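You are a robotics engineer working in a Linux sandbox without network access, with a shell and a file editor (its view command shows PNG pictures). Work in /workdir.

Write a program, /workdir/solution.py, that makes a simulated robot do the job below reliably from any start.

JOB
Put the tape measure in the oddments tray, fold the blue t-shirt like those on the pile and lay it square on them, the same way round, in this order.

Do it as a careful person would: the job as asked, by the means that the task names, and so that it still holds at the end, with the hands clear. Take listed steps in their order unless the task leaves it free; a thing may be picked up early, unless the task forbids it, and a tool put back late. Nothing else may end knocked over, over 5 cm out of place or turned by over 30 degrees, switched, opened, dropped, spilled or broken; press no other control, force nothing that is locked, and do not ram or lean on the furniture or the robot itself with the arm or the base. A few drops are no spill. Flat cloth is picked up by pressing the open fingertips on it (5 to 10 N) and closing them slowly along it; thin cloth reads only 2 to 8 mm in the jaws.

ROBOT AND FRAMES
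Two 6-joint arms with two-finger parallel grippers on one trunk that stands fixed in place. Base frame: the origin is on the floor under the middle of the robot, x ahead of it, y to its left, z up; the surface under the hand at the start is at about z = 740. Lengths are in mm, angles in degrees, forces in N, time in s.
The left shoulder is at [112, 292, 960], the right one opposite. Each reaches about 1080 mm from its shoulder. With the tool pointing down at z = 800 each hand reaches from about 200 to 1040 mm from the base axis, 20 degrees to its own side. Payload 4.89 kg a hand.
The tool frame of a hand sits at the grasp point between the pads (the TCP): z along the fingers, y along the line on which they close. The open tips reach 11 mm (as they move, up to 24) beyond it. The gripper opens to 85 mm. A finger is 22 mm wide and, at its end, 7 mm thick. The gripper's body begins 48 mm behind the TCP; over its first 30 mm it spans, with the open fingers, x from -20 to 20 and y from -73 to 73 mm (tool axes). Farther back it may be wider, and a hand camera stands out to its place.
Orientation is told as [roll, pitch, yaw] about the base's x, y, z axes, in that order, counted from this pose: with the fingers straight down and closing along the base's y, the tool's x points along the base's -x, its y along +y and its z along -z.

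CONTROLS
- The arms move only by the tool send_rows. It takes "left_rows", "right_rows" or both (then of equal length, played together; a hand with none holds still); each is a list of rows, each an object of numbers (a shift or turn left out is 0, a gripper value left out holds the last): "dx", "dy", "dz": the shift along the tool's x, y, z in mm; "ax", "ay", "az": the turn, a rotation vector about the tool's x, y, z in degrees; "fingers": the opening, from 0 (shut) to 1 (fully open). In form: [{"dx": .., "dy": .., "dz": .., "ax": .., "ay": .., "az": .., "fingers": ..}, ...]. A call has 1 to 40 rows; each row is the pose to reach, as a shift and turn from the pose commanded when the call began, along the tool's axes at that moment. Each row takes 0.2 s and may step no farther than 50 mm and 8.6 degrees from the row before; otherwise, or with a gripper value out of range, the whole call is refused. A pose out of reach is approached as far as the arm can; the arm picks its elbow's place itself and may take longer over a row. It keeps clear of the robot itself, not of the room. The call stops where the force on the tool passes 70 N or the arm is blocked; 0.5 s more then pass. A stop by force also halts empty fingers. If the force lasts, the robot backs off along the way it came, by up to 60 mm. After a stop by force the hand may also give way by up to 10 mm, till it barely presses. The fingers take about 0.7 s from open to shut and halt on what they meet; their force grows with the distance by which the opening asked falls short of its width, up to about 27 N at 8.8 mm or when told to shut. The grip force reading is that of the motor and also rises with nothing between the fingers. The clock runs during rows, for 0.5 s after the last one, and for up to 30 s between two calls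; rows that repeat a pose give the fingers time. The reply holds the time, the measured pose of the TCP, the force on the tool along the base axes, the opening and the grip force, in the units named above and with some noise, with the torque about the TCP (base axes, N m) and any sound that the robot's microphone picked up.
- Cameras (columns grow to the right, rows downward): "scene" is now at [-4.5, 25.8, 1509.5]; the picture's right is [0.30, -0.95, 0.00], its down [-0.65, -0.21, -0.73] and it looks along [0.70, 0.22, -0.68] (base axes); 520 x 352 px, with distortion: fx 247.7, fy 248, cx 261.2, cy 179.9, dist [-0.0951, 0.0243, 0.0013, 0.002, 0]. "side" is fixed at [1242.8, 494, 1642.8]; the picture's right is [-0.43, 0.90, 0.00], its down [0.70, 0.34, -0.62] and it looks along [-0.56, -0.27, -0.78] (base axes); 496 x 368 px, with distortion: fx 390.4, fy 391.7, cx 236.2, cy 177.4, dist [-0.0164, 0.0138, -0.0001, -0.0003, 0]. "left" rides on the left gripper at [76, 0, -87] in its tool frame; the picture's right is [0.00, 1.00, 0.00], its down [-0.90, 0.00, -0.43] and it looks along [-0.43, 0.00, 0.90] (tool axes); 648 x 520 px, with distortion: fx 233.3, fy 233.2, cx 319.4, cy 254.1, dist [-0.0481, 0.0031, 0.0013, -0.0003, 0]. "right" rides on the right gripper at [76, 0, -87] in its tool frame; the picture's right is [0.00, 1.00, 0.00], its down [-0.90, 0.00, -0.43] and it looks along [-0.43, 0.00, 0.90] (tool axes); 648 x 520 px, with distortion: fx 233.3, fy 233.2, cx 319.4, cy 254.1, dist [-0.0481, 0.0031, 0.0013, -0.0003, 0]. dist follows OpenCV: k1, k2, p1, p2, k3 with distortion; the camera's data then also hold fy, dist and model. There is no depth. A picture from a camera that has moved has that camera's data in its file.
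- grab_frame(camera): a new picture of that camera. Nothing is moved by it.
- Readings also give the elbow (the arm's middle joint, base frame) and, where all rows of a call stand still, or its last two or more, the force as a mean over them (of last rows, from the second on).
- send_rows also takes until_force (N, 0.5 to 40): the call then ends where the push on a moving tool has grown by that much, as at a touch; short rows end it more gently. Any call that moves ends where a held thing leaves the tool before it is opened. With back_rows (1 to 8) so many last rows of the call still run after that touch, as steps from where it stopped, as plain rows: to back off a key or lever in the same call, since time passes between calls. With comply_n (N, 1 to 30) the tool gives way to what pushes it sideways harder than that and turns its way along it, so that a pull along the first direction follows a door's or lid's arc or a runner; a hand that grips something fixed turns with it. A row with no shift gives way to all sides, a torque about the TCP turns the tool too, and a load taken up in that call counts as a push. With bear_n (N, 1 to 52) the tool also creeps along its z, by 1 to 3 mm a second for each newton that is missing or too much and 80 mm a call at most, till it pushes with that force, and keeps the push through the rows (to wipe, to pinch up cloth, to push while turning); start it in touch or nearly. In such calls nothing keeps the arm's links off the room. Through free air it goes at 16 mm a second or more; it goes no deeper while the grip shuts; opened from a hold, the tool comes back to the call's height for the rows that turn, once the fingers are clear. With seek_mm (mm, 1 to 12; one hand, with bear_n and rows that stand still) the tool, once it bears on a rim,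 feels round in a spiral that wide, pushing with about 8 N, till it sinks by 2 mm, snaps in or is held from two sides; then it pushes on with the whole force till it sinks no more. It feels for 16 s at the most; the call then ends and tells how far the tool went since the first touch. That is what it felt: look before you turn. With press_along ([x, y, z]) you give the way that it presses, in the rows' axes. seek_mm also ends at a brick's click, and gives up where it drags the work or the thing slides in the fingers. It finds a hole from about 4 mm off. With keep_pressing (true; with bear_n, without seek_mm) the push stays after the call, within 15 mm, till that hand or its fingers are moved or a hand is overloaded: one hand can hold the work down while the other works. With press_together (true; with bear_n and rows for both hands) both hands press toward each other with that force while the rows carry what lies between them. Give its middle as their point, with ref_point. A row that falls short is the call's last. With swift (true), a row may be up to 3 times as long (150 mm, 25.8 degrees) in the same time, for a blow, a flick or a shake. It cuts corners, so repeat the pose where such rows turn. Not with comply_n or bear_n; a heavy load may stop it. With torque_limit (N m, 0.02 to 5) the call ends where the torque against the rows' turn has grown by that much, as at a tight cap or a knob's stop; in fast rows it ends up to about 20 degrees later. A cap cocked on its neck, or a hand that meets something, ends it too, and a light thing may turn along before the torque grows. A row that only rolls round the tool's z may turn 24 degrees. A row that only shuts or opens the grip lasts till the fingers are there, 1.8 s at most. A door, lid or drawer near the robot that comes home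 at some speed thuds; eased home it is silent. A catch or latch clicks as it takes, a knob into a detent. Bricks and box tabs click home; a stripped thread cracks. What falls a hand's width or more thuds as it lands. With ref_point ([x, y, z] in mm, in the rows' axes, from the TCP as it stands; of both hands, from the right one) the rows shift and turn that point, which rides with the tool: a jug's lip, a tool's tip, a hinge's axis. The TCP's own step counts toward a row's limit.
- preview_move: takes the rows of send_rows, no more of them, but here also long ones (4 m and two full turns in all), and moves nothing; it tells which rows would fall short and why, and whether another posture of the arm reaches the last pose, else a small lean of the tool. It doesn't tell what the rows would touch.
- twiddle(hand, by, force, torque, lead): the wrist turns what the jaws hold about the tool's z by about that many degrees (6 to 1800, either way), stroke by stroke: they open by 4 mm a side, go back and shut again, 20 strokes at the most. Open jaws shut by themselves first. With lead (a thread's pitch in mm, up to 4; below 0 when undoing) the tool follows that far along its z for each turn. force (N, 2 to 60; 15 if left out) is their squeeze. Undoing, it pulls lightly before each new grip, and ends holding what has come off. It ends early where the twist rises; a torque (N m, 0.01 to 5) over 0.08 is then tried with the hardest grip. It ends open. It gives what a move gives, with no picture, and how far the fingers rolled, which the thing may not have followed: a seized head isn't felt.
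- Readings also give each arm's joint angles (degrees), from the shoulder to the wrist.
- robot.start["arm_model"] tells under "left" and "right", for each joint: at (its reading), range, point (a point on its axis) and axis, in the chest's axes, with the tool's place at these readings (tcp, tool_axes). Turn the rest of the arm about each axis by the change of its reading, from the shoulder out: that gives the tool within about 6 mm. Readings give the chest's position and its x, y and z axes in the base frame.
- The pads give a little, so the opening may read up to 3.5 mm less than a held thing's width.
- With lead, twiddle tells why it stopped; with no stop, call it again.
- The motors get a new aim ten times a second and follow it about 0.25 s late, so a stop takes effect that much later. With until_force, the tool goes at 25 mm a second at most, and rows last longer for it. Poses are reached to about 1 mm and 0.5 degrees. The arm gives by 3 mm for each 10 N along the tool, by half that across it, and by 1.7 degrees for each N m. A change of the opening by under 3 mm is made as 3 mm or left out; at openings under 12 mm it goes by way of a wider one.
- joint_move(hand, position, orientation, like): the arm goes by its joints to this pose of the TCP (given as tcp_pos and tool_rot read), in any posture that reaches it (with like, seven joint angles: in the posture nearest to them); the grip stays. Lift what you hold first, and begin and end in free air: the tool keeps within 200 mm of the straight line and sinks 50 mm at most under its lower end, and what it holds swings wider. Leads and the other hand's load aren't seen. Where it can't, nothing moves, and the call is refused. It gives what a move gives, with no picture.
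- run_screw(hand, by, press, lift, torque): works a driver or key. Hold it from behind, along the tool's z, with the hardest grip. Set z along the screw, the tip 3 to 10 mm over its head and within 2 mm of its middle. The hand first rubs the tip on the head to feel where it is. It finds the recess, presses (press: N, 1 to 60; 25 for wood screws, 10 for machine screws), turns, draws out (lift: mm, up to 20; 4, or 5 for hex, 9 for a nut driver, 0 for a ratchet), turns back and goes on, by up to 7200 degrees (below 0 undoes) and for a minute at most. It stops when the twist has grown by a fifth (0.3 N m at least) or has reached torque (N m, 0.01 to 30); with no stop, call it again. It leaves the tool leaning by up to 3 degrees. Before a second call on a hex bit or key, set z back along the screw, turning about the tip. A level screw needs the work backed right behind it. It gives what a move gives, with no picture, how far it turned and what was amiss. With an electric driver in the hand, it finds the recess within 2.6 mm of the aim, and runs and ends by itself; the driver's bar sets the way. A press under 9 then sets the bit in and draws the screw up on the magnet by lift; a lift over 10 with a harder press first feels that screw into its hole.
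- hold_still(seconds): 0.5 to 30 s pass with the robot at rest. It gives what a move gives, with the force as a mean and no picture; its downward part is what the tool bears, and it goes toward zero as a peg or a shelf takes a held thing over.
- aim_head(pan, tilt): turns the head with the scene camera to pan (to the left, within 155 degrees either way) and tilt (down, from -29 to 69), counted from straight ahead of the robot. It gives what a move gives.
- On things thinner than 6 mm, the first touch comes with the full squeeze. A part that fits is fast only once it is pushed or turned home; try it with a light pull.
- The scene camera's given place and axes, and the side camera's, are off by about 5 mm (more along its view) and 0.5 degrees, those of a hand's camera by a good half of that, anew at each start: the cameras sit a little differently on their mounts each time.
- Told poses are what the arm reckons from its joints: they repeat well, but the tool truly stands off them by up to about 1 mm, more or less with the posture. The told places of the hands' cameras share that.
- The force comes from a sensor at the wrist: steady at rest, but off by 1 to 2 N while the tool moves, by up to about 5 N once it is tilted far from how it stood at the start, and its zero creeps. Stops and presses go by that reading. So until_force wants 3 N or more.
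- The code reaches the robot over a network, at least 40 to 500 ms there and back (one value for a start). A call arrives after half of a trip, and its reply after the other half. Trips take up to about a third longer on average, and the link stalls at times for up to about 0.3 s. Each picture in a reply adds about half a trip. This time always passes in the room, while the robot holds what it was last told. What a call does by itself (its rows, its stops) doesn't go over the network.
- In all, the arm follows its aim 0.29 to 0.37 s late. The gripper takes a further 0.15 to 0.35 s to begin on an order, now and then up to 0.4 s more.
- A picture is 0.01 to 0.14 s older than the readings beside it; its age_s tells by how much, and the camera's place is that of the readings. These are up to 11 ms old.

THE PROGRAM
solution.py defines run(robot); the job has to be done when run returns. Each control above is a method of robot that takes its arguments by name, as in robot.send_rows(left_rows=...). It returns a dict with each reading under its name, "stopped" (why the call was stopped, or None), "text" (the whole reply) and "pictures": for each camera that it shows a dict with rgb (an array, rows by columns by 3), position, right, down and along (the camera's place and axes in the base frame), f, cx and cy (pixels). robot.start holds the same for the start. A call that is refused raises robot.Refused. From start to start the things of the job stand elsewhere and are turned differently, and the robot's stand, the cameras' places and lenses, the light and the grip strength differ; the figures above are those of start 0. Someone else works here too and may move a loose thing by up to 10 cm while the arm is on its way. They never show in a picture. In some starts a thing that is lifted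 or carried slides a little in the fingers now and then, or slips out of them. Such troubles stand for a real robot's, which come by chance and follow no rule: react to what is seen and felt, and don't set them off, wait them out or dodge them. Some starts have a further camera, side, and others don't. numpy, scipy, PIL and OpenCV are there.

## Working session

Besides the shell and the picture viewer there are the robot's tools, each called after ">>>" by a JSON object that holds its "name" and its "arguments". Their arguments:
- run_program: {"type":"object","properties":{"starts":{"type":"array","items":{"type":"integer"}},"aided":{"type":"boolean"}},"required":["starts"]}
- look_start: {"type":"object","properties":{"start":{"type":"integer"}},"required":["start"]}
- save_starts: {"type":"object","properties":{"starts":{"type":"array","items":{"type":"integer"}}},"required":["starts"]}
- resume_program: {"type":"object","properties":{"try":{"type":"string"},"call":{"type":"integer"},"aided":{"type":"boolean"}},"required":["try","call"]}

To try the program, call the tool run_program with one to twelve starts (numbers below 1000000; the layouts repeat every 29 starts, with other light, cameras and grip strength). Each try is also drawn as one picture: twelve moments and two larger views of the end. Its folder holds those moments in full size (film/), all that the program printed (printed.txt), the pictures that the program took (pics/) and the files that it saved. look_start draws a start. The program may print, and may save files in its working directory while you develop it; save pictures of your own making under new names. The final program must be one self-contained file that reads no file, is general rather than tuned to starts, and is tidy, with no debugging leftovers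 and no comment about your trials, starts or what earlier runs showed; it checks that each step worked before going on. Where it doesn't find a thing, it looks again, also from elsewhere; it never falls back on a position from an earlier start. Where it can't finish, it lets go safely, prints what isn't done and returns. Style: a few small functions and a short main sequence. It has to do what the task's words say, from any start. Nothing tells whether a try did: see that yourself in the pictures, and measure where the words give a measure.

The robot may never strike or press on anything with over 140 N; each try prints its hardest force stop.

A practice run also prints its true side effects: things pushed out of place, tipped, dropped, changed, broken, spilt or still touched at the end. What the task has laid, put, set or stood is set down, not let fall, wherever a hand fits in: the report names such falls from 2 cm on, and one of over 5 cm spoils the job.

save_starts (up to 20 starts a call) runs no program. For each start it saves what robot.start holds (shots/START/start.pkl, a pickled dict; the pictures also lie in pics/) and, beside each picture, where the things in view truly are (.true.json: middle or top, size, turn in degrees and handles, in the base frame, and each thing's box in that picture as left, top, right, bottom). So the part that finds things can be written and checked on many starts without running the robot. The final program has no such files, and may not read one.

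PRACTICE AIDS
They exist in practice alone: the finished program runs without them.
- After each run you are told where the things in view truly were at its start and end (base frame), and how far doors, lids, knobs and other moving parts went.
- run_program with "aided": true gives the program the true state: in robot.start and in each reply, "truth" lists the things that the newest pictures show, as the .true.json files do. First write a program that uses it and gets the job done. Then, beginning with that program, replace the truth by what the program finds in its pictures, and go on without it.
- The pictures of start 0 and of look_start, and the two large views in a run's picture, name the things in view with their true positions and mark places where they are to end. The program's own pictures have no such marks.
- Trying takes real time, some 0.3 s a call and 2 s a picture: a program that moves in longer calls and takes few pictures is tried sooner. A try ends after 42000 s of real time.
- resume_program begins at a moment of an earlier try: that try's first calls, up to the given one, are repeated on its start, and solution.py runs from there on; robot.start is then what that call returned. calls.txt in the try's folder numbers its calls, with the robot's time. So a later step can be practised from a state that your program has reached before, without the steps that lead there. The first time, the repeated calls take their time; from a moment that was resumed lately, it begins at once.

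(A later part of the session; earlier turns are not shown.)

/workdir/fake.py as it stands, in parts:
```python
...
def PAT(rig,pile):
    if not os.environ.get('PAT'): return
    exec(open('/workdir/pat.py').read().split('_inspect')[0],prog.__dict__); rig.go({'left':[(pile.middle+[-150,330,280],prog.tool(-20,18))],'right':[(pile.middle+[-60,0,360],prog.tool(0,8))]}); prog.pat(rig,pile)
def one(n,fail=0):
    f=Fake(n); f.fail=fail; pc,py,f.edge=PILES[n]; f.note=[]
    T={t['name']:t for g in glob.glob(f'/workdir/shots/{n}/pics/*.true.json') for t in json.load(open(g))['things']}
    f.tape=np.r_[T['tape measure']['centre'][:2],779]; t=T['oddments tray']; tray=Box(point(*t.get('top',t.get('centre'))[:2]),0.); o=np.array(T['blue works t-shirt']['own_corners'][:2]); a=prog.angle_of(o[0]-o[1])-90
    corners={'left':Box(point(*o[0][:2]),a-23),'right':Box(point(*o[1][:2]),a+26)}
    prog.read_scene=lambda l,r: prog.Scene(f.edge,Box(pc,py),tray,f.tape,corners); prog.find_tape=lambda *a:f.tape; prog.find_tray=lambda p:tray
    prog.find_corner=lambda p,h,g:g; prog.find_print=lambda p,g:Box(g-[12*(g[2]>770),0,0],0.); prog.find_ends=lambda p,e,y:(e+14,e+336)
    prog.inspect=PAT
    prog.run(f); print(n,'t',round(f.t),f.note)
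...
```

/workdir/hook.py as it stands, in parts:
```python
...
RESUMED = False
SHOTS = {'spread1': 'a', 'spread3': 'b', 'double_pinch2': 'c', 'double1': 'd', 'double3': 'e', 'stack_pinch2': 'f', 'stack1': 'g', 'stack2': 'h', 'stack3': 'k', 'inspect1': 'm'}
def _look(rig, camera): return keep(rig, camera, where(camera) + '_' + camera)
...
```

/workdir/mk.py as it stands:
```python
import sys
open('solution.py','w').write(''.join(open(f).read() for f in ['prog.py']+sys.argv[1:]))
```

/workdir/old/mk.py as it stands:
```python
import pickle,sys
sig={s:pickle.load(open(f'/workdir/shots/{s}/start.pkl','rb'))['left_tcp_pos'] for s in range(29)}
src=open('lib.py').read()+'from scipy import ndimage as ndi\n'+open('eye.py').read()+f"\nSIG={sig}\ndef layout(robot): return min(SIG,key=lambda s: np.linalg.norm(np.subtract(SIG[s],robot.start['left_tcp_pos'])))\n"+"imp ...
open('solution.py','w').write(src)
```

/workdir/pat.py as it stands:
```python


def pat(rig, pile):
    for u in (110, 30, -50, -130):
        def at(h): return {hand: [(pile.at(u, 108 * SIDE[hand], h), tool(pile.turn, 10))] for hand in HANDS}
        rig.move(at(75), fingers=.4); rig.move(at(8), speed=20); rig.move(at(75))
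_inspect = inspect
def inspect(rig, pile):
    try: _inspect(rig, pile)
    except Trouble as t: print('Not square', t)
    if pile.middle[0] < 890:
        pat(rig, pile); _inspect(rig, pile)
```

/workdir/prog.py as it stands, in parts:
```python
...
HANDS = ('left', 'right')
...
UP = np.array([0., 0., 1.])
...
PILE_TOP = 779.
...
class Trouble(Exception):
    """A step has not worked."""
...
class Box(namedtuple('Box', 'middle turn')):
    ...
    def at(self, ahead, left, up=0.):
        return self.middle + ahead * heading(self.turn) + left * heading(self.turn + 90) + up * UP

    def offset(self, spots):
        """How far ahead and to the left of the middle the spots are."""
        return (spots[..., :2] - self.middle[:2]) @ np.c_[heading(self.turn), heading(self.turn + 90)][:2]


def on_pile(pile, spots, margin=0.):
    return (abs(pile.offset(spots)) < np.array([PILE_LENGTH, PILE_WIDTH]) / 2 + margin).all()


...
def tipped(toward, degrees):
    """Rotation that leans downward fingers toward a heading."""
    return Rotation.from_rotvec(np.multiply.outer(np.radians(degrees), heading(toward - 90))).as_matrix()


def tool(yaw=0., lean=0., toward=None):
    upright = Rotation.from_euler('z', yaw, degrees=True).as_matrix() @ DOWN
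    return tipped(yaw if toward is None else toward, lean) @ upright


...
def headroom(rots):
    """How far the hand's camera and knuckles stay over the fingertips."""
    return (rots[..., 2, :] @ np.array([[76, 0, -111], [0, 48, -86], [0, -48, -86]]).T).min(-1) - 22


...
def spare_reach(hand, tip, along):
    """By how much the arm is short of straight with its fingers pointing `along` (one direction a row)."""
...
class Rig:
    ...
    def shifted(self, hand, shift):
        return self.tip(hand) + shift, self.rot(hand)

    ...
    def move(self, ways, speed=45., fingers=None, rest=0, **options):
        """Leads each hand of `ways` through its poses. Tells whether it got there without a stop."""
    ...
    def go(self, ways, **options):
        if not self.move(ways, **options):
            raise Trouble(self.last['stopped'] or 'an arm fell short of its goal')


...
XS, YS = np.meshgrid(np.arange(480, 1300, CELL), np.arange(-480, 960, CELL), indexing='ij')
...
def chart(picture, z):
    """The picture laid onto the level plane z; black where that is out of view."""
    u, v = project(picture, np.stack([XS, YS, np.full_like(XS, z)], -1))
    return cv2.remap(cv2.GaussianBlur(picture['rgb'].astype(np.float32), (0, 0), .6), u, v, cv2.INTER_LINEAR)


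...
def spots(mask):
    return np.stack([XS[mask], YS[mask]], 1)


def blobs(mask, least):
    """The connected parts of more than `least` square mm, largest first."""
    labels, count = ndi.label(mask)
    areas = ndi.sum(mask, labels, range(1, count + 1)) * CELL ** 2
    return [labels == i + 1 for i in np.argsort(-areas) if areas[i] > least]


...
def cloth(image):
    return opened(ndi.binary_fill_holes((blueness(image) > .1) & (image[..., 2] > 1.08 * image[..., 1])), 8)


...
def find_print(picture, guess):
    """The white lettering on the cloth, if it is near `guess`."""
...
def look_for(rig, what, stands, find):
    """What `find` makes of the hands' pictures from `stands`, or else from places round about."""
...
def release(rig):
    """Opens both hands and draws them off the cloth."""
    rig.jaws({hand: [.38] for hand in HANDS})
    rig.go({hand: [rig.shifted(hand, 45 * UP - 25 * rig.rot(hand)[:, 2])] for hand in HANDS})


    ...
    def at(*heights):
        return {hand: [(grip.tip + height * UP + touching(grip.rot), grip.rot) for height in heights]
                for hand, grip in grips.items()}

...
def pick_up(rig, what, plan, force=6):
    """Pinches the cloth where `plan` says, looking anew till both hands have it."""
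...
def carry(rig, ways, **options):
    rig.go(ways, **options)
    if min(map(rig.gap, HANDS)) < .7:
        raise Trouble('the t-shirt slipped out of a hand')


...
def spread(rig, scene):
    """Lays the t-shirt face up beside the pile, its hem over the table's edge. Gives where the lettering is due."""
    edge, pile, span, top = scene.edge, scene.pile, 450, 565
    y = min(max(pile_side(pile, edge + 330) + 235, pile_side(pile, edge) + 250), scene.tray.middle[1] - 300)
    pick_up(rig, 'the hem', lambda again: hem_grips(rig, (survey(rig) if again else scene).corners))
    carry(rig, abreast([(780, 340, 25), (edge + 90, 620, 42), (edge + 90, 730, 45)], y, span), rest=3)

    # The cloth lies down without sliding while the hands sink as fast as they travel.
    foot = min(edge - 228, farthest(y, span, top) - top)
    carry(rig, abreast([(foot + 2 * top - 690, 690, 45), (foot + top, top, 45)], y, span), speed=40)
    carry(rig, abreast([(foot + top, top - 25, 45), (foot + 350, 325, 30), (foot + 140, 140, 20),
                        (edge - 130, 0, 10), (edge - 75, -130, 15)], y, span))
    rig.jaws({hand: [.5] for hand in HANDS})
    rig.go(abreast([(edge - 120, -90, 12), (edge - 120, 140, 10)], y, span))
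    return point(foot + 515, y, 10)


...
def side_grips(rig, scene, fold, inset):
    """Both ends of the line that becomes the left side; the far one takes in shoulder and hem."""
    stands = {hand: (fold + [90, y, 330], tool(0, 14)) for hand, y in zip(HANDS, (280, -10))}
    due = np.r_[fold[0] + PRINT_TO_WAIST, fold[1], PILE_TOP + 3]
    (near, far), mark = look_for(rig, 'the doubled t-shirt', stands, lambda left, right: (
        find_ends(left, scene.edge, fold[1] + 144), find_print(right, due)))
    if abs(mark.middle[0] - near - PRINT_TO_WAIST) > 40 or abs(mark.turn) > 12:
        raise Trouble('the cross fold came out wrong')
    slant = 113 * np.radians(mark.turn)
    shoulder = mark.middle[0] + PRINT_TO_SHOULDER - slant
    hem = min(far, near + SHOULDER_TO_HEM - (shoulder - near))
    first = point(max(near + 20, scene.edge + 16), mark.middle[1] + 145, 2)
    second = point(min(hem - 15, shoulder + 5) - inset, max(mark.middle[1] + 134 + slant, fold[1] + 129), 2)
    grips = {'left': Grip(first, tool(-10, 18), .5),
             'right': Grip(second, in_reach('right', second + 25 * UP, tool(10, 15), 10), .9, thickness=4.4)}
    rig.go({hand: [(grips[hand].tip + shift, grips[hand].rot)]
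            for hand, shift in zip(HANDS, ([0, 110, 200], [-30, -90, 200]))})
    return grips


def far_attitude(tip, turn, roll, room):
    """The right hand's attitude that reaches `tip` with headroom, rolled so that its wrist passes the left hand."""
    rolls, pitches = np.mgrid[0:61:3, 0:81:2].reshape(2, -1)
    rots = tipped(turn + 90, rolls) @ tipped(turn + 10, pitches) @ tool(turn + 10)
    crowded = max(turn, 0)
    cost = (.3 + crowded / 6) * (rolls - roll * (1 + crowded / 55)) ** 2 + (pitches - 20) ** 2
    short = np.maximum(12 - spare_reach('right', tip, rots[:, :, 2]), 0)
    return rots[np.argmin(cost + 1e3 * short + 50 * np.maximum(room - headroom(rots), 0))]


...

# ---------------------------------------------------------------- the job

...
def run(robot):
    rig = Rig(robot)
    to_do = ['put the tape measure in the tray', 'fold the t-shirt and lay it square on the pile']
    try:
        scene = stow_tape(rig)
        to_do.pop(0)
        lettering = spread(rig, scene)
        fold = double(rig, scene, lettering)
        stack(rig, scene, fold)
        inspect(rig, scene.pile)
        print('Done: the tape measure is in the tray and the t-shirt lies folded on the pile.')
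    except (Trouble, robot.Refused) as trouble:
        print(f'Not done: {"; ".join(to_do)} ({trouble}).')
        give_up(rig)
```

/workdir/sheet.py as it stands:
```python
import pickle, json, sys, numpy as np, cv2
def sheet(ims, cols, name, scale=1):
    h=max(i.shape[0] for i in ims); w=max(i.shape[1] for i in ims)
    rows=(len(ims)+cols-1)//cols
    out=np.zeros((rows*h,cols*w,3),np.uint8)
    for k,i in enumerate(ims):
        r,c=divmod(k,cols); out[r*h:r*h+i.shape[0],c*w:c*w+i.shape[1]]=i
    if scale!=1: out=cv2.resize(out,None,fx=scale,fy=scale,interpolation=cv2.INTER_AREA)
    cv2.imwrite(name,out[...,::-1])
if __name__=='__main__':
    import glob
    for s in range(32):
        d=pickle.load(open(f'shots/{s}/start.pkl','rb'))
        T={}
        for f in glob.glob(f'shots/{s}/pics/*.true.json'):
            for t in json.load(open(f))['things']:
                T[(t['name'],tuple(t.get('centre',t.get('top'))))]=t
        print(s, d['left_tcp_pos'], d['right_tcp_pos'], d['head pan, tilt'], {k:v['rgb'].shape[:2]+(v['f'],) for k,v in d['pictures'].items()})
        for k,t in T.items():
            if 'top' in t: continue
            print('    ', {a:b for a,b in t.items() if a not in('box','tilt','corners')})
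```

View /workdir/v/t.png

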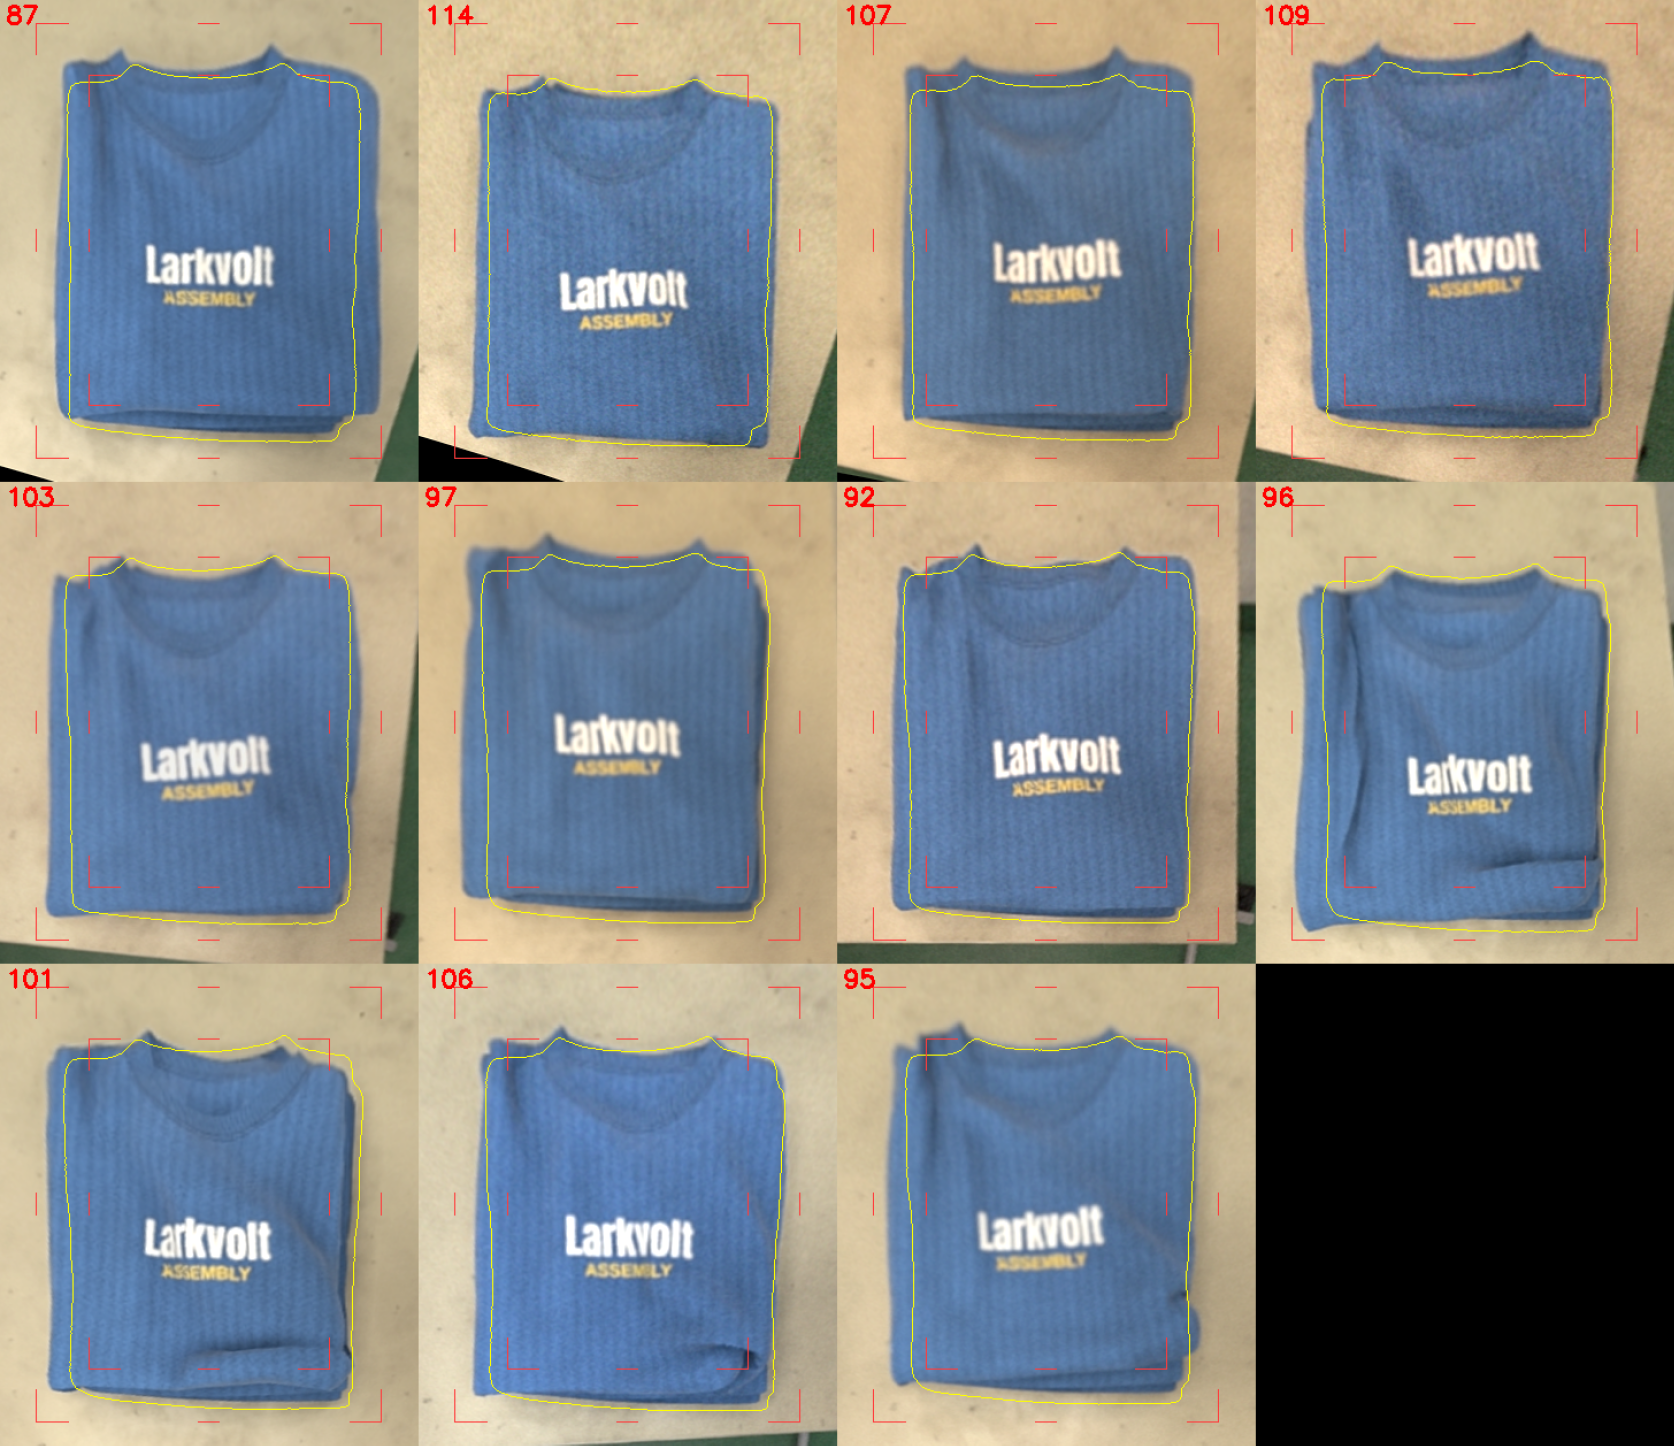

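```bash
cd /workdir && cp prog.py old/prog013.py && python3 - <<'EOF'
s=open('prog.py').read()
def rep(a,b):
    global s
    assert s.count(a)==1,a
    s=s.replace(a,b)
rep("scene.pile, 450, 565","scene.pile, 442, 565")
rep("min(hem - 15, shoulder + 5) - inset","min(hem - 20, shoulder - 3) - inset")
a=s.index("def far_attitude"); b=s.index("# ---------------------------------------------------------------- the job")
s=s[:a]+'''def far_pose(tip, turn, roll, pitch):
    """The right hand's pose at `tip` over the pile, as near to the roll and pitch asked as reach and headroom allow."""
    rolls, pitches = np.mgrid[0:61:3, 0:81:2].reshape(2, -1)
    rots = tipped(turn + 90, rolls) @ tipped(turn + 10, pitches) @ tool(turn + 10)
    crowded = max(turn, 0)
    cost = (.3 + crowded / 6) * (rolls - roll * (1 + crowded / 55)) ** 2 + (pitches - pitch) ** 2
    short = np.maximum(12 - spare_reach('right', tip, rots[:, :, 2]), 0)
    low = np.maximum(PILE_TOP + 35 - tip[2] - headroom(rots), 0)
    best = np.argmin(cost + 1e3 * short + 50 * low)
    return tip + max(0, low[best] - 5) * UP, rots[best]


def in_line(way, pile, span):
    """One hand `span` behind the other along the pile, through way points (ahead, left, up) of the near one.

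    The far hand is rolled to pass the near one. It keeps higher and to the right, so that no pleat forms.
    """
    ways = {hand: [] for hand in HANDS}
    for ahead, left, up in way:
        roll = np.interp(up, [22, 148, 298, 389], [8, 20, 30, 37])
        aloft = np.interp(up, [22, 290], [0, 1])
        for start in ahead - np.arange(0, 60, 4):
            tip, rot = far_pose(pile.at(start + span, left - 13, up + 12 * aloft), pile.turn, roll, 20 + 35 * aloft)
            if spare_reach('right', tip, rot[None, :, 2])[0] > 6:
                break
        ways['left'].append((pile.at(start, left, up), tool(pile.turn - 10, 25 + roll / 2.4, pile.turn - 55)))
        ways['right'].append((tip, rot))
    return ways


def stack(rig, scene, fold):
    """Hangs the doubled t-shirt over the pile and lets it down to the right and back, so that both sides go under."""
    grips = pick_up(rig, 'the side', lambda again: side_grips(rig, scene, fold, 20 * again), force=7)
    pile, span = scene.pile, np.linalg.norm(grips['right'].tip - grips['left'].tip) + 9
    carry(rig, in_line([(-165, 76, 296), (-173, 43, 504)], pile, span), rest=3)
    carry(rig, in_line([(-173, 43, 474), (-173, -50, 383), (-173, -144, 292)], pile, span), speed=35)
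    carry(rig, in_line([(-168, -60, 140), (-162, 135, 22)], pile, span), speed=35)
    release(rig)
    rig.go({'left': [(pile.middle + [-150, 330, 280], tool(-20, 18))]})


def pat(rig, pile):
    """Presses the folds flat along both sides."""
    for ahead in (110, 30, -50, -130):
        for left in (106, -106):
            tip, rot = far_pose(pile.at(ahead, left, 8), pile.turn, 0, 10)
            rise = np.r_[rig.tip('right')[:2], PILE_TOP + 90], rig.rot('right')
            rig.move({'right': [rise, (tip + 82 * UP, rot), (tip, rot)]}, speed=30)
    rig.go({'right': [rig.shifted('right', 100 * UP)]})


def inspect(rig, pile):
    """Checks the t-shirt's lettering and outline against the pile."""
    def find(view):
        parts = blobs(cloth(chart(view, PILE_TOP + 12)) & (XS > 560), 4e4)
        return find_print(view, pile.at(-30, 0, 25)), spots(parts[0]) if parts else None

    mark, shirt = look_for(rig, 'the folded t-shirt', {'right': (pile.middle + [-60, 0, 360], tool(0, 8))}, find)
    centred = (abs(pile.offset(mark.middle) - [-30, 0]) < 25).all() and abs(mark.turn - pile.turn) < 8
    if not (centred and on_pile(pile, shirt, 25)):
        raise Trouble('it does not lie square on the pile')


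'''+s[b:]
rep("        inspect(rig, scene.pile)\n","        pat(rig, scene.pile)\n        inspect(rig, scene.pile)\n")
open('prog.py','w').write(s)
f=open('fake.py').read()
f=f.replace("prog.inspect=PAT","prog.inspect=lambda rig,pile: rig.go({'right':[(pile.middle+[-60,0,360],prog.tool(0,8))]})")
open('fake.py','w').write(f)
EOF
time python3 fake.py $(seq 0 28) 2>&1 | grep -v '^Done'
```

```text
0 t 135 ['spread lean 0 0', 'double lean 0 0', 'stack lean 17 15']
1 t 136 ['spread lean 0 1', 'double lean 0 0', 'stack lean 17 15']
2 t 136 ['spread lean 0 19', 'double lean 0 0', 'stack lean 17 27']
3 t 134 ['spread lean 0 13', 'double lean 0 0', 'stack lean 17 20']
4 t 135 ['spread lean 0 2', 'double lean 0 0', 'stack lean 17 21']
5 t 134 ['spread lean 0 0', 'double lean 0 0', 'stack lean 17 15']
6 t 136 ['spread lean 0 14', 'double lean 0 0', 'stack lean 17 21']
7 t 135 ['spread lean 0 0', 'double lean 0 0', 'stack lean 17 15']
8 t 135 ['spread lean 0 0', 'double lean 0 0', 'stack lean 17 19']
  start 9 call 29 ['spread', 'carry', 'go'] clear (302, 'link', 'link') slack (2, 'right') low (905, 'upper') q7 33
9 t 153 ['spread lean 0 0', 'double lean 0 0', 'stack lean 17 23']
  start 10 call 19 ['spread', 'carry', 'go'] clear (302, 'link', 'link') slack (2, 'right') low (905, 'upper') q7 33
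10 t 136 ['spread lean 0 8', 'double lean 0 0', 'stack lean 17 24']
  start 11 call 18 ['spread', 'carry', 'go'] clear (305, 'link', 'link') slack (2, 'right') low (905, 'upper') q7 24
11 t 135 ['spread lean 0 0', 'double lean 0 0', 'stack lean 17 17']
12 t 136 ['spread lean 0 11', 'double lean 0 0', 'stack lean 17 20']
  start 13 call 18 ['spread', 'carry', 'go'] clear (305, 'link', 'link') slack (2, 'right') low (905, 'upper') q7 24
13 t 134 ['spread lean 0 6', 'double lean 0 0', 'stack lean 17 15']
  start 14 call 18 ['spread', 'carry', 'go'] clear (271, 'elbow', 'w2') slack (1, 'right') low (905, 'upper') q7 32
14 t 136 ['spread lean 0 9', 'double lean 0 0', 'stack lean 17 32']
15 t 135 ['spread lean 0 7', 'double lean 0 0', 'stack lean 17 22']
16 t 134 ['spread lean 0 0', 'double lean 0 0', 'stack lean 17 22']
17 t 135 ['spread lean 0 12', 'double lean 0 0', 'stack lean 17 16']
18 t 135 ['spread lean 0 0', 'double lean 0 0', 'stack lean 17 15']
  start 19 call 18 ['spread', 'carry', 'go'] clear (292, 'elbow', 'w2') slack (2, 'right') low (905, 'upper') q7 30
19 t 135 ['spread lean 0 21', 'double lean 0 0', 'stack lean 17 28']
  start 20 call 19 ['spread', 'carry', 'go'] clear (302, 'link', 'link') slack (2, 'right') low (905, 'upper') q7 33
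20 t 136 ['spread lean 0 0', 'double lean 0 0', 'stack lean 17 30']
  start 21 call 18 ['spread', 'carry', 'go'] clear (307, 'link', 'link') slack (2, 'right') low (905, 'upper') q7 26
21 t 134 ['spread lean 0 0', 'double lean 0 0', 'stack lean 17 17']
22 t 135 ['spread lean 0 9', 'double lean 0 0', 'stack lean 17 27']
23 t 134 ['spread lean 0 4', 'double lean 0 0', 'stack lean 17 22']
24 t 134 ['spread lean 0 0', 'double lean 0 0', 'stack lean 17 20']
25 t 135 ['spread lean 0 6', 'double lean 0 0', 'stack lean 17 23']
26 t 135 ['spread lean 0 3', 'double lean 0 0', 'stack lean 17 17']
  start 27 call 45 ['stack', 'carry', 'go'] clear (20, 'f2', 'w3') slack (8, 'right') low (857, 'cam') q7 39
  start 27 call 46 ['stack', 'carry', 'go'] clear (24, 'f2', 'w3') slack (9, 'right') low (905, 'upper') q7 48
  start 27 call 47 ['stack', 'carry', 'go'] clear (25, 'f2', 'w2') slack (12, 'right') low (816, 'cam') q7 47
  start 27 call 48 ['stack', 'release'] clear (26, 'link', 'w2') slack (12, 'right') low (816, 'cam') q7 33
  start 27 call 49 ['stack', 'release', 'go'] clear (26, 'link', 'w2') slack (15, 'right') low (826, 'cam') q7 33
  start 27 call 50 ['stack', 'go'] clear (31, 'link', 'w2') slack (141, 'left') low (905, 'upper') q7 31
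27 t 154 ['spread lean 0 0', 'double lean 0 0', 'stack lean 17 27']
28 t 136 ['spread lean 0 0', 'double lean 0 0', 'stack lean 17 15']
real	0m42.623s
user	0m42.261s
sys	0m0.320s
```

```bash
cd /workdir && sed -i "s/'stack3': 'k', 'inspect1': 'm'/'stack3': 'k', 'stack5': 'l', 'inspect1': 'm'/" hook.py && python3 mk.py hook.py && python3 -c "import solution"
```

```text
(no output)
```

>>> {"name": "run_program", "arguments": {"starts": [124,125,126,130,134,135,116,127,143,118,120,129], "aided": true}}

```text
start 124: the program ran to its end; ended at 178 s after 76 calls; force stops 0; side effects: none; picture: runs/018_start124/film.png
truly, at the start (base frame, mm): tape measure middle [876.0, -114.0, 790.0], turned -143.0 degrees; oddments tray top [700.0, 690.0, 744.0], turned -90.0 degrees; blue works t-shirt middle [902.0, 278.0, 759.0], its own corners (two of the hem, then the upper outer ends) [[822.0, 559.0, 742.0], [777.0, 90.0, 742.0], [1014.0, 263.0, 775.0], [1016.0, 252.0, 769.0]], the middle of its top edge [664.0, 231.0, 757.0], 34% lying open; oddments tray middle [700.0, 690.0, 752.0], turned -90.0 degrees
truly, at the end (base frame, mm): tape measure middle [699.0, 694.0, 755.0], turned -67.0 degrees; oddments tray top [700.0, 690.0, 744.0], turned -90.0 degrees; blue works t-shirt middle [895.0, -125.0, 789.0], its own corners (two of the hem, then the upper outer ends) [[1048.0, -59.0, 781.0], [1055.0, -198.0, 781.0], [957.0, -109.0, 780.0], [929.0, -142.0, 789.0]], the middle of its top edge [1068.0, -125.0, 781.0], 30% lying open; folded works t-shirt middle [915.0, -120.0, 769.0], turned -92.0 degrees; folded works t-shirt middle [921.0, -131.0, 749.0], turned -94.0 degrees
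Done: the tape measure is in the tray and the t-shirt lies folded on the pile.

start 125: the program ran to its end; ended at 201 s after 89 calls; force stops 0; side effects: none; picture: runs/018_start125/film.png
truly, at the start (base frame, mm): tape measure middle [898.0, -166.0, 790.0], turned -147.0 degrees; oddments tray top [750.0, 640.0, 744.0], turned -90.0 degrees; blue works t-shirt middle [946.0, 217.0, 759.0], its own corners (two of the hem, then the upper outer ends) [[847.0, 491.0, 742.0], [835.0, 20.0, 742.0], [1059.0, 210.0, 775.0], [1062.0, 198.0, 769.0]], the middle of its top edge [713.0, 154.0, 757.0], 34% lying open
truly, at the end (base frame, mm): tape measure middle [750.0, 641.0, 755.0], turned -69.0 degrees; oddments tray top [750.0, 640.0, 744.0], turned -90.0 degrees; blue works t-shirt middle [927.0, -173.0, 790.0], its own corners (two of the hem, then the upper outer ends) [[1086.0, -114.0, 781.0], [1076.0, -256.0, 781.0], [972.0, -176.0, 780.0], [988.0, -186.0, 791.0]], the middle of its top edge [1102.0, -198.0, 781.0], 30% lying open; folded works t-shirt middle [937.0, -175.0, 769.0], turned -96.0 degrees; folded works t-shirt middle [941.0, -189.0, 749.0], turned -98.0 degrees
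Done: the tape measure is in the tray and the t-shirt lies folded on the pile.

start 126: the program ran to its end; ended at 189 s after 75 calls; force stops 0; side effects: none; picture: runs/018_start126/film.png
truly, at the start (base frame, mm): tape measure middle [875.0, -163.0, 790.0], turned -144.0 degrees; oddments tray top [750.0, 640.0, 744.0], turned -90.0 degrees; blue works t-shirt middle [946.0, 286.0, 759.0], its own corners (two of the hem, then the upper outer ends) [[821.0, 550.0, 742.0], [854.0, 80.0, 742.0], [1059.0, 289.0, 775.0], [1063.0, 278.0, 769.0]], the middle of its top edge [719.0, 201.0, 757.0], 34% lying open
truly, at the end (base frame, mm): tape measure middle [748.0, 646.0, 755.0], turned -62.0 degrees; oddments tray top [750.0, 640.0, 744.0], turned -90.0 degrees; blue works t-shirt middle [906.0, -173.0, 789.0], its own corners (two of the hem, then the upper outer ends) [[1067.0, -88.0, 781.0], [1032.0, -259.0, 787.0], [989.0, -164.0, 780.0], [932.0, -200.0, 786.0]], the middle of its top edge [1082.0, -165.0, 781.0], 31% lying open; folded works t-shirt middle [915.0, -170.0, 769.0], turned -93.0 degrees; folded works t-shirt middle [919.0, -182.0, 749.0], turned -96.0 degrees
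Done: the tape measure is in the tray and the t-shirt lies folded on the pile.

start 130: the program ran to its end; ended at 204 s after 75 calls; force stops 0; side effects: none; picture: runs/018_start130/film.png
truly, at the start (base frame, mm): tape measure middle [832.0, -35.0, 790.0], turned -148.0 degrees; oddments tray top [700.0, 740.0, 744.0], turned -90.0 degrees; blue works t-shirt middle [925.0, 337.0, 759.0], its own corners (two of the hem, then the upper outer ends) [[852.0, 619.0, 742.0], [795.0, 152.0, 742.0], [1036.0, 318.0, 775.0], [1038.0, 307.0, 769.0]], the middle of its top edge [686.0, 296.0, 757.0], 34% lying open; oddments tray middle [700.0, 740.0, 752.0], turned -90.0 degrees
truly, at the end (base frame, mm): tape measure middle [699.0, 743.0, 755.0], turned -72.0 degrees; oddments tray top [700.0, 740.0, 744.0], turned -90.0 degrees; blue works t-shirt middle [853.0, -42.0, 789.0], its own corners (two of the hem, then the upper outer ends) [[1023.0, 16.0, 781.0], [1000.0, -106.0, 781.0], [914.0, -53.0, 780.0], [882.0, -71.0, 795.0]], the middle of its top edge [1027.0, -59.0, 781.0], 30% lying open; folded works t-shirt middle [871.0, -45.0, 769.0], turned -96.0 degrees; folded works t-shirt middle [874.0, -58.0, 749.0], turned -99.0 degrees
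Done: the tape measure is in the tray and the t-shirt lies folded on the pile.

start 134: the program ran to its end; ended at 183 s after 75 calls; force stops 0; side effects: none; picture: runs/018_start134/film.png
truly, at the start (base frame, mm): tape measure middle [792.0, -153.0, 790.0], turned -150.0 degrees; oddments tray top [700.0, 640.0, 744.0], turned -90.0 degrees; blue works t-shirt middle [857.0, 220.0, 759.0], its own corners (two of the hem, then the upper outer ends) [[744.0, 489.0, 742.0], [757.0, 18.0, 742.0], [971.0, 218.0, 775.0], [974.0, 207.0, 769.0]], the middle of its top edge [628.0, 144.0, 757.0], 34% lying open; oddments tray middle [700.0, 640.0, 752.0], turned -90.0 degrees; folded works t-shirt middle [830.0, -165.0, 769.0], turned -99.0 degrees; folded works t-shirt middle [833.0, -175.0, 749.0], turned -101.0 degrees
truly, at the end (base frame, mm): tape measure middle [699.0, 644.0, 755.0], turned -67.0 degrees; oddments tray top [700.0, 640.0, 744.0], turned -90.0 degrees; blue works t-shirt middle [819.0, -169.0, 788.0], its own corners (two of the hem, then the upper outer ends) [[985.0, -127.0, 781.0], [978.0, -269.0, 781.0], [885.0, -165.0, 780.0], [851.0, -206.0, 791.0]], the middle of its top edge [988.0, -181.0, 785.0], 31% lying open; folded works t-shirt middle [830.0, -164.0, 769.0], turned -99.0 degrees; folded works t-shirt middle [833.0, -175.0, 749.0], turned -101.0 degrees
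Done: the tape measure is in the tray and the t-shirt lies folded on the pile.

start 135: the program ran to its end; ended at 167 s after 75 calls; force stops 0; side effects: none; picture: runs/018_start135/film.png
truly, at the start (base frame, mm): tape measure middle [791.0, -56.0, 790.0], turned -145.0 degrees; oddments tray top [700.0, 740.0, 744.0], turned -90.0 degrees; blue works t-shirt middle [957.0, 347.0, 759.0], its own corners (two of the hem, then the upper outer ends) [[814.0, 601.0, 742.0], [880.0, 134.0, 742.0], [1070.0, 358.0, 775.0], [1074.0, 347.0, 769.0]], the middle of its top edge [738.0, 246.0, 757.0], 34% lying open; folded works t-shirt middle [830.0, -63.0, 769.0], turned -93.0 degrees; folded works t-shirt middle [835.0, -76.0, 749.0], turned -96.0 degrees; oddments tray middle [700.0, 740.0, 752.0], turned -90.0 degrees
truly, at the end (base frame, mm): tape measure middle [700.0, 740.0, 755.0], turned -67.0 degrees; oddments tray top [700.0, 740.0, 744.0], turned -90.0 degrees; blue works t-shirt middle [821.0, -64.0, 790.0], its own corners (two of the hem, then the upper outer ends) [[984.0, 19.0, 781.0], [979.0, -141.0, 781.0], [875.0, -58.0, 780.0], [847.0, -79.0, 801.0]], the middle of its top edge [991.0, -70.0, 784.0], 29% lying open; folded works t-shirt middle [831.0, -63.0, 769.0], turned -93.0 degrees; folded works t-shirt middle [835.0, -76.0, 749.0], turned -96.0 degrees
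Done: the tape measure is in the tray and the t-shirt lies folded on the pile.

start 116: the program ran to its end; ended at 172 s after 74 calls; force stops 0; side effects: none; picture: runs/018_start116/film.png
truly, at the start (base frame, mm): tape measure middle [867.0, -169.0, 790.0], turned -124.0 degrees; oddments tray top [700.0, 640.0, 744.0], turned -90.0 degrees; blue works t-shirt middle [940.0, 234.0, 759.0], its own corners (two of the hem, then the upper outer ends) [[830.0, 503.0, 742.0], [837.0, 32.0, 742.0], [1053.0, 230.0, 775.0], [1056.0, 219.0, 769.0]], the middle of its top edge [709.0, 161.0, 757.0], 34% lying open; oddments tray middle [700.0, 640.0, 752.0], turned -90.0 degrees
truly, at the end (base frame, mm): tape measure middle [701.0, 639.0, 755.0], turned -44.0 degrees; oddments tray top [700.0, 640.0, 744.0], turned -90.0 degrees; blue works t-shirt middle [895.0, -168.0, 789.0], its own corners (two of the hem, then the upper outer ends) [[1014.0, -68.0, 781.0], [1073.0, -192.0, 781.0], [944.0, -144.0, 780.0], [943.0, -166.0, 796.0]], the middle of its top edge [1060.0, -107.0, 781.0], 30% lying open; folded works t-shirt middle [907.0, -162.0, 769.0], turned -72.0 degrees; folded works t-shirt middle [911.0, -169.0, 749.0], turned -75.0 degrees
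Done: the tape measure is in the tray and the t-shirt lies folded on the pile.

start 127: the program ran to its end; ended at 187 s after 86 calls; force stops 0; side effects: none; picture: runs/018_start127/film.png
truly, at the start (base frame, mm): tape measure middle [829.0, -144.0, 790.0], turned -134.0 degrees; oddments tray top [700.0, 690.0, 744.0], turned -90.0 degrees; blue works t-shirt middle [888.0, 302.0, 759.0], its own corners (two of the hem, then the upper outer ends) [[864.0, 593.0, 742.0], [730.0, 141.0, 742.0], [995.0, 265.0, 775.0], [995.0, 254.0, 769.0]], the middle of its top edge [646.0, 302.0, 757.0], 34% lying open; folded works t-shirt middle [869.0, -144.0, 769.0], turned -82.0 degrees; folded works t-shirt middle [873.0, -144.0, 749.0], turned -85.0 degrees
truly, at the end (base frame, mm): tape measure middle [702.0, 692.0, 755.0], turned -58.0 degrees; oddments tray top [700.0, 690.0, 744.0], turned -90.0 degrees; blue works t-shirt middle [864.0, -149.0, 790.0], its own corners (two of the hem, then the upper outer ends) [[1001.0, -53.0, 783.0], [1021.0, -171.0, 781.0], [931.0, -119.0, 780.0], [911.0, -176.0, 787.0]], the middle of its top edge [1037.0, -112.0, 781.0], 29% lying open; folded works t-shirt middle [869.0, -144.0, 769.0], turned -82.0 degrees; folded works t-shirt middle [873.0, -144.0, 749.0], turned -85.0 degrees
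Done: the tape measure is in the tray and the t-shirt lies folded on the pile.

start 143: the program ran to its end; ended at 228 s after 98 calls; force stops 0; side effects: none; picture: runs/018_start143/film.png
truly, at the start (base frame, mm): tape measure middle [912.0, -169.0, 790.0], turned -123.0 degrees; oddments tray top [750.0, 640.0, 744.0], turned -90.0 degrees; blue works t-shirt middle [898.0, 213.0, 759.0], its own corners (two of the hem, then the upper outer ends) [[790.0, 484.0, 742.0], [792.0, 13.0, 742.0], [1011.0, 209.0, 775.0], [1014.0, 198.0, 769.0]], the middle of its top edge [666.0, 143.0, 757.0], 34% lying open; oddments tray middle [750.0, 640.0, 752.0], turned -90.0 degrees
truly, at the end (base frame, mm): tape measure middle [751.0, 650.0, 755.0], turned -44.0 degrees; oddments tray top [750.0, 640.0, 744.0], turned -90.0 degrees; blue works t-shirt middle [925.0, -172.0, 789.0], its own corners (two of the hem, then the upper outer ends) [[1056.0, -40.0, 781.0], [1085.0, -161.0, 781.0], [1002.0, -167.0, 780.0], [949.0, -193.0, 793.0]], the middle of its top edge [1085.0, -105.0, 782.0], 29% lying open; folded works t-shirt middle [951.0, -161.0, 769.0], turned -71.0 degrees; folded works t-shirt middle [955.0, -169.0, 749.0], turned -74.0 degrees
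Done: the tape measure is in the tray and the t-shirt lies folded on the pile.

start 118: the program ran to its end; ended at 174 s after 76 calls; force stops 0; side effects: none; picture: runs/018_start118/film.png
truly, at the start (base frame, mm): tape measure middle [834.0, -80.0, 790.0], turned -137.0 degrees; oddments tray top [700.0, 740.0, 744.0], turned -90.0 degrees; blue works t-shirt middle [928.0, 385.0, 759.0], its own corners (two of the hem, then the upper outer ends) [[796.0, 645.0, 742.0], [841.0, 176.0, 742.0], [1041.0, 391.0, 775.0], [1045.0, 381.0, 769.0]], the middle of its top edge [704.0, 294.0, 757.0], 34% lying open; oddments tray middle [700.0, 740.0, 752.0], turned -90.0 degrees; folded works t-shirt middle [874.0, -82.0, 769.0], turned -86.0 degrees
truly, at the end (base frame, mm): tape measure middle [698.0, 745.0, 755.0], turned -60.0 degrees; oddments tray top [700.0, 740.0, 744.0], turned -90.0 degrees; blue works t-shirt middle [876.0, -81.0, 790.0], its own corners (two of the hem, then the upper outer ends) [[1006.0, -6.0, 781.0], [1035.0, -124.0, 781.0], [959.0, -90.0, 780.0], [916.0, -110.0, 793.0]], the middle of its top edge [1059.0, -71.0, 779.0], 30% lying open; folded works t-shirt middle [874.0, -82.0, 769.0], turned -86.0 degrees; folded works t-shirt middle [879.0, -86.0, 749.0], turned -89.0 degrees
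Done: the tape measure is in the tray and the t-shirt lies folded on the pile.

start 120: the program ran to its end; ended at 198 s after 76 calls; force stops 0; side effects: none; picture: runs/018_start120/film.png
truly, at the start (base frame, mm): tape measure middle [850.0, -104.0, 790.0], turned -140.0 degrees; oddments tray top [700.0, 740.0, 744.0], turned -90.0 degrees; blue works t-shirt middle [863.0, 350.0, 759.0], its own corners (two of the hem, then the upper outer ends) [[746.0, 617.0, 742.0], [764.0, 147.0, 742.0], [976.0, 350.0, 775.0], [979.0, 339.0, 769.0]], the middle of its top edge [634.0, 272.0, 757.0], 34% lying open; folded works t-shirt middle [889.0, -109.0, 769.0], turned -89.0 degrees; folded works t-shirt middle [896.0, -117.0, 749.0], turned -92.0 degrees
truly, at the end (base frame, mm): tape measure middle [701.0, 741.0, 755.0], turned -62.0 degrees; oddments tray top [700.0, 740.0, 744.0], turned -90.0 degrees; blue works t-shirt middle [887.0, -110.0, 790.0], its own corners (two of the hem, then the upper outer ends) [[1047.0, -18.0, 790.0], [1042.0, -174.0, 781.0], [953.0, -109.0, 780.0], [934.0, -141.0, 791.0]], the middle of its top edge [1059.0, -99.0, 781.0], 29% lying open; folded works t-shirt middle [890.0, -109.0, 769.0], turned -89.0 degrees; folded works t-shirt middle [896.0, -117.0, 749.0], turned -92.0 degrees
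Done: the tape measure is in the tray and the t-shirt lies folded on the pile.

start 129: the program ran to its end; ended at 208 s after 87 calls; force stops 0; side effects: none; picture: runs/018_start129/film.png
truly, at the start (base frame, mm): tape measure middle [819.0, -146.0, 790.0], turned -143.0 degrees; oddments tray top [750.0, 690.0, 744.0], turned -90.0 degrees; blue works t-shirt middle [910.0, 331.0, 759.0], its own corners (two of the hem, then the upper outer ends) [[827.0, 610.0, 742.0], [787.0, 141.0, 742.0], [1022.0, 316.0, 775.0], [1024.0, 305.0, 769.0]], the middle of its top edge [673.0, 281.0, 757.0], 34% lying open; folded works t-shirt middle [858.0, -152.0, 769.0], turned -92.0 degrees; folded works t-shirt middle [863.0, -163.0, 749.0], turned -95.0 degrees; oddments tray middle [750.0, 690.0, 752.0], turned -90.0 degrees
truly, at the end (base frame, mm): tape measure middle [752.0, 690.0, 755.0], turned -56.0 degrees; oddments tray top [750.0, 690.0, 744.0], turned -90.0 degrees; blue works t-shirt middle [842.0, -155.0, 790.0], its own corners (two of the hem, then the upper outer ends) [[993.0, -99.0, 780.0], [1019.0, -229.0, 781.0], [904.0, -157.0, 782.0], [876.0, -180.0, 794.0]], the middle of its top edge [1012.0, -157.0, 785.0], 29% lying open; folded works t-shirt middle [858.0, -152.0, 769.0], turned -92.0 degrees; folded works t-shirt middle [863.0, -163.0, 749.0], turned -95.0 degrees
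Done: the tape measure is in the tray and the t-shirt lies folded on the pile.
```

```bash
cd /workdir && python3 measure.py 018 124 125 126 130 134 135 116 127 143 118 120 129
```

```text
124 corners -175,-143,19 |  149,-149,-3 |  128, 143, 3 | -185, 135,18   neck  153,   0, 2  top 35.0  own  130,  65, 2 |  142, -73, 2 |   41,  12, 1 |   14, -21,10
125 corners -164,-137,17 |  144,-156, 1 |  138, 161,21 | -168, 145,15   neck  166,  -5, 2  top 37.0  own  141,  76, 2 |  146, -66, 2 |   34,   2, 1 |   51,  -5,12
126 corners -168,-122,28 |  155,-164, 4 |  141, 144,14 | -166, 142,28   neck  166,  13, 2  top 33.0  own  147,  89, 2 |  121, -82, 8 |   73,   9, 1 |   18, -29, 7
130 corners -176,-131,21 |  144,-150, 8 |  140, 149,10 | -180, 141,10   neck  156,   2, 2  top 37.0  own  144,  76, 2 |  134, -47, 2 |   43,  -3, 1 |   13, -24,16
134 corners -159,-153, 7 |  168,-152,-2 |  148, 152, 4 | -179, 141,14   neck  158,   7, 6  top 28.0  own  147,  60, 2 |  162, -80, 2 |   54,   7, 1 |   27, -38,12
135 corners -161,-136,17 |  155,-151, 2 |  147, 141,20 | -167, 141, 7   neck  160,   1, 5  top 36.0  own  148,  89, 2 |  151, -70, 2 |   43,   7, 1 |   16, -15,22
116 corners -174,-133,22 |  145,-153, 8 |  142, 150,18 | -176, 145,10   neck  162,   5, 2  top 32.0  own  130,  56, 2 |  148, -79, 2 |   40,   5, 1 |   33, -14,17
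127 corners -160,-130,14 |  156,-156, 9 |  146, 148,15 | -168, 132,23   neck  170,   8, 2  top 34.0  own  143,  71, 4 |  146, -47, 2 |   64,  16, 1 |   37, -37, 8
143 corners -190,-124,22 |  130,-157, 5 |  131, 146,13 | -189, 143, 5   neck  144,   9, 3  top 31.0  own  138,  80, 2 |  126, -43, 2 |   46, -22, 1 |  -12, -29,14
118 corners -160,-123, 7 |  164,-153,15 |  153, 147, 8 | -159, 145, 6   neck  185,  -1, 0  top 32.0  own  136,  66, 2 |  157, -53, 2 |   84, -13, 1 |   39, -30,14
120 corners -158,-123,30 |  157,-151,14 |  151, 148, 8 | -167, 141,16   neck  169,   7, 2  top 46.0  own  158,  88,11 |  150, -67, 2 |   62,  -1, 1 |   43, -32,12
129 corners -165,-141,18 |  158,-147, 6 |  134, 147,10 | -183, 139, 9   neck  154,   0, 6  top 33.0  own  133,  57, 1 |  163, -71, 2 |   46,  -3, 3 |   18, -27,15
```

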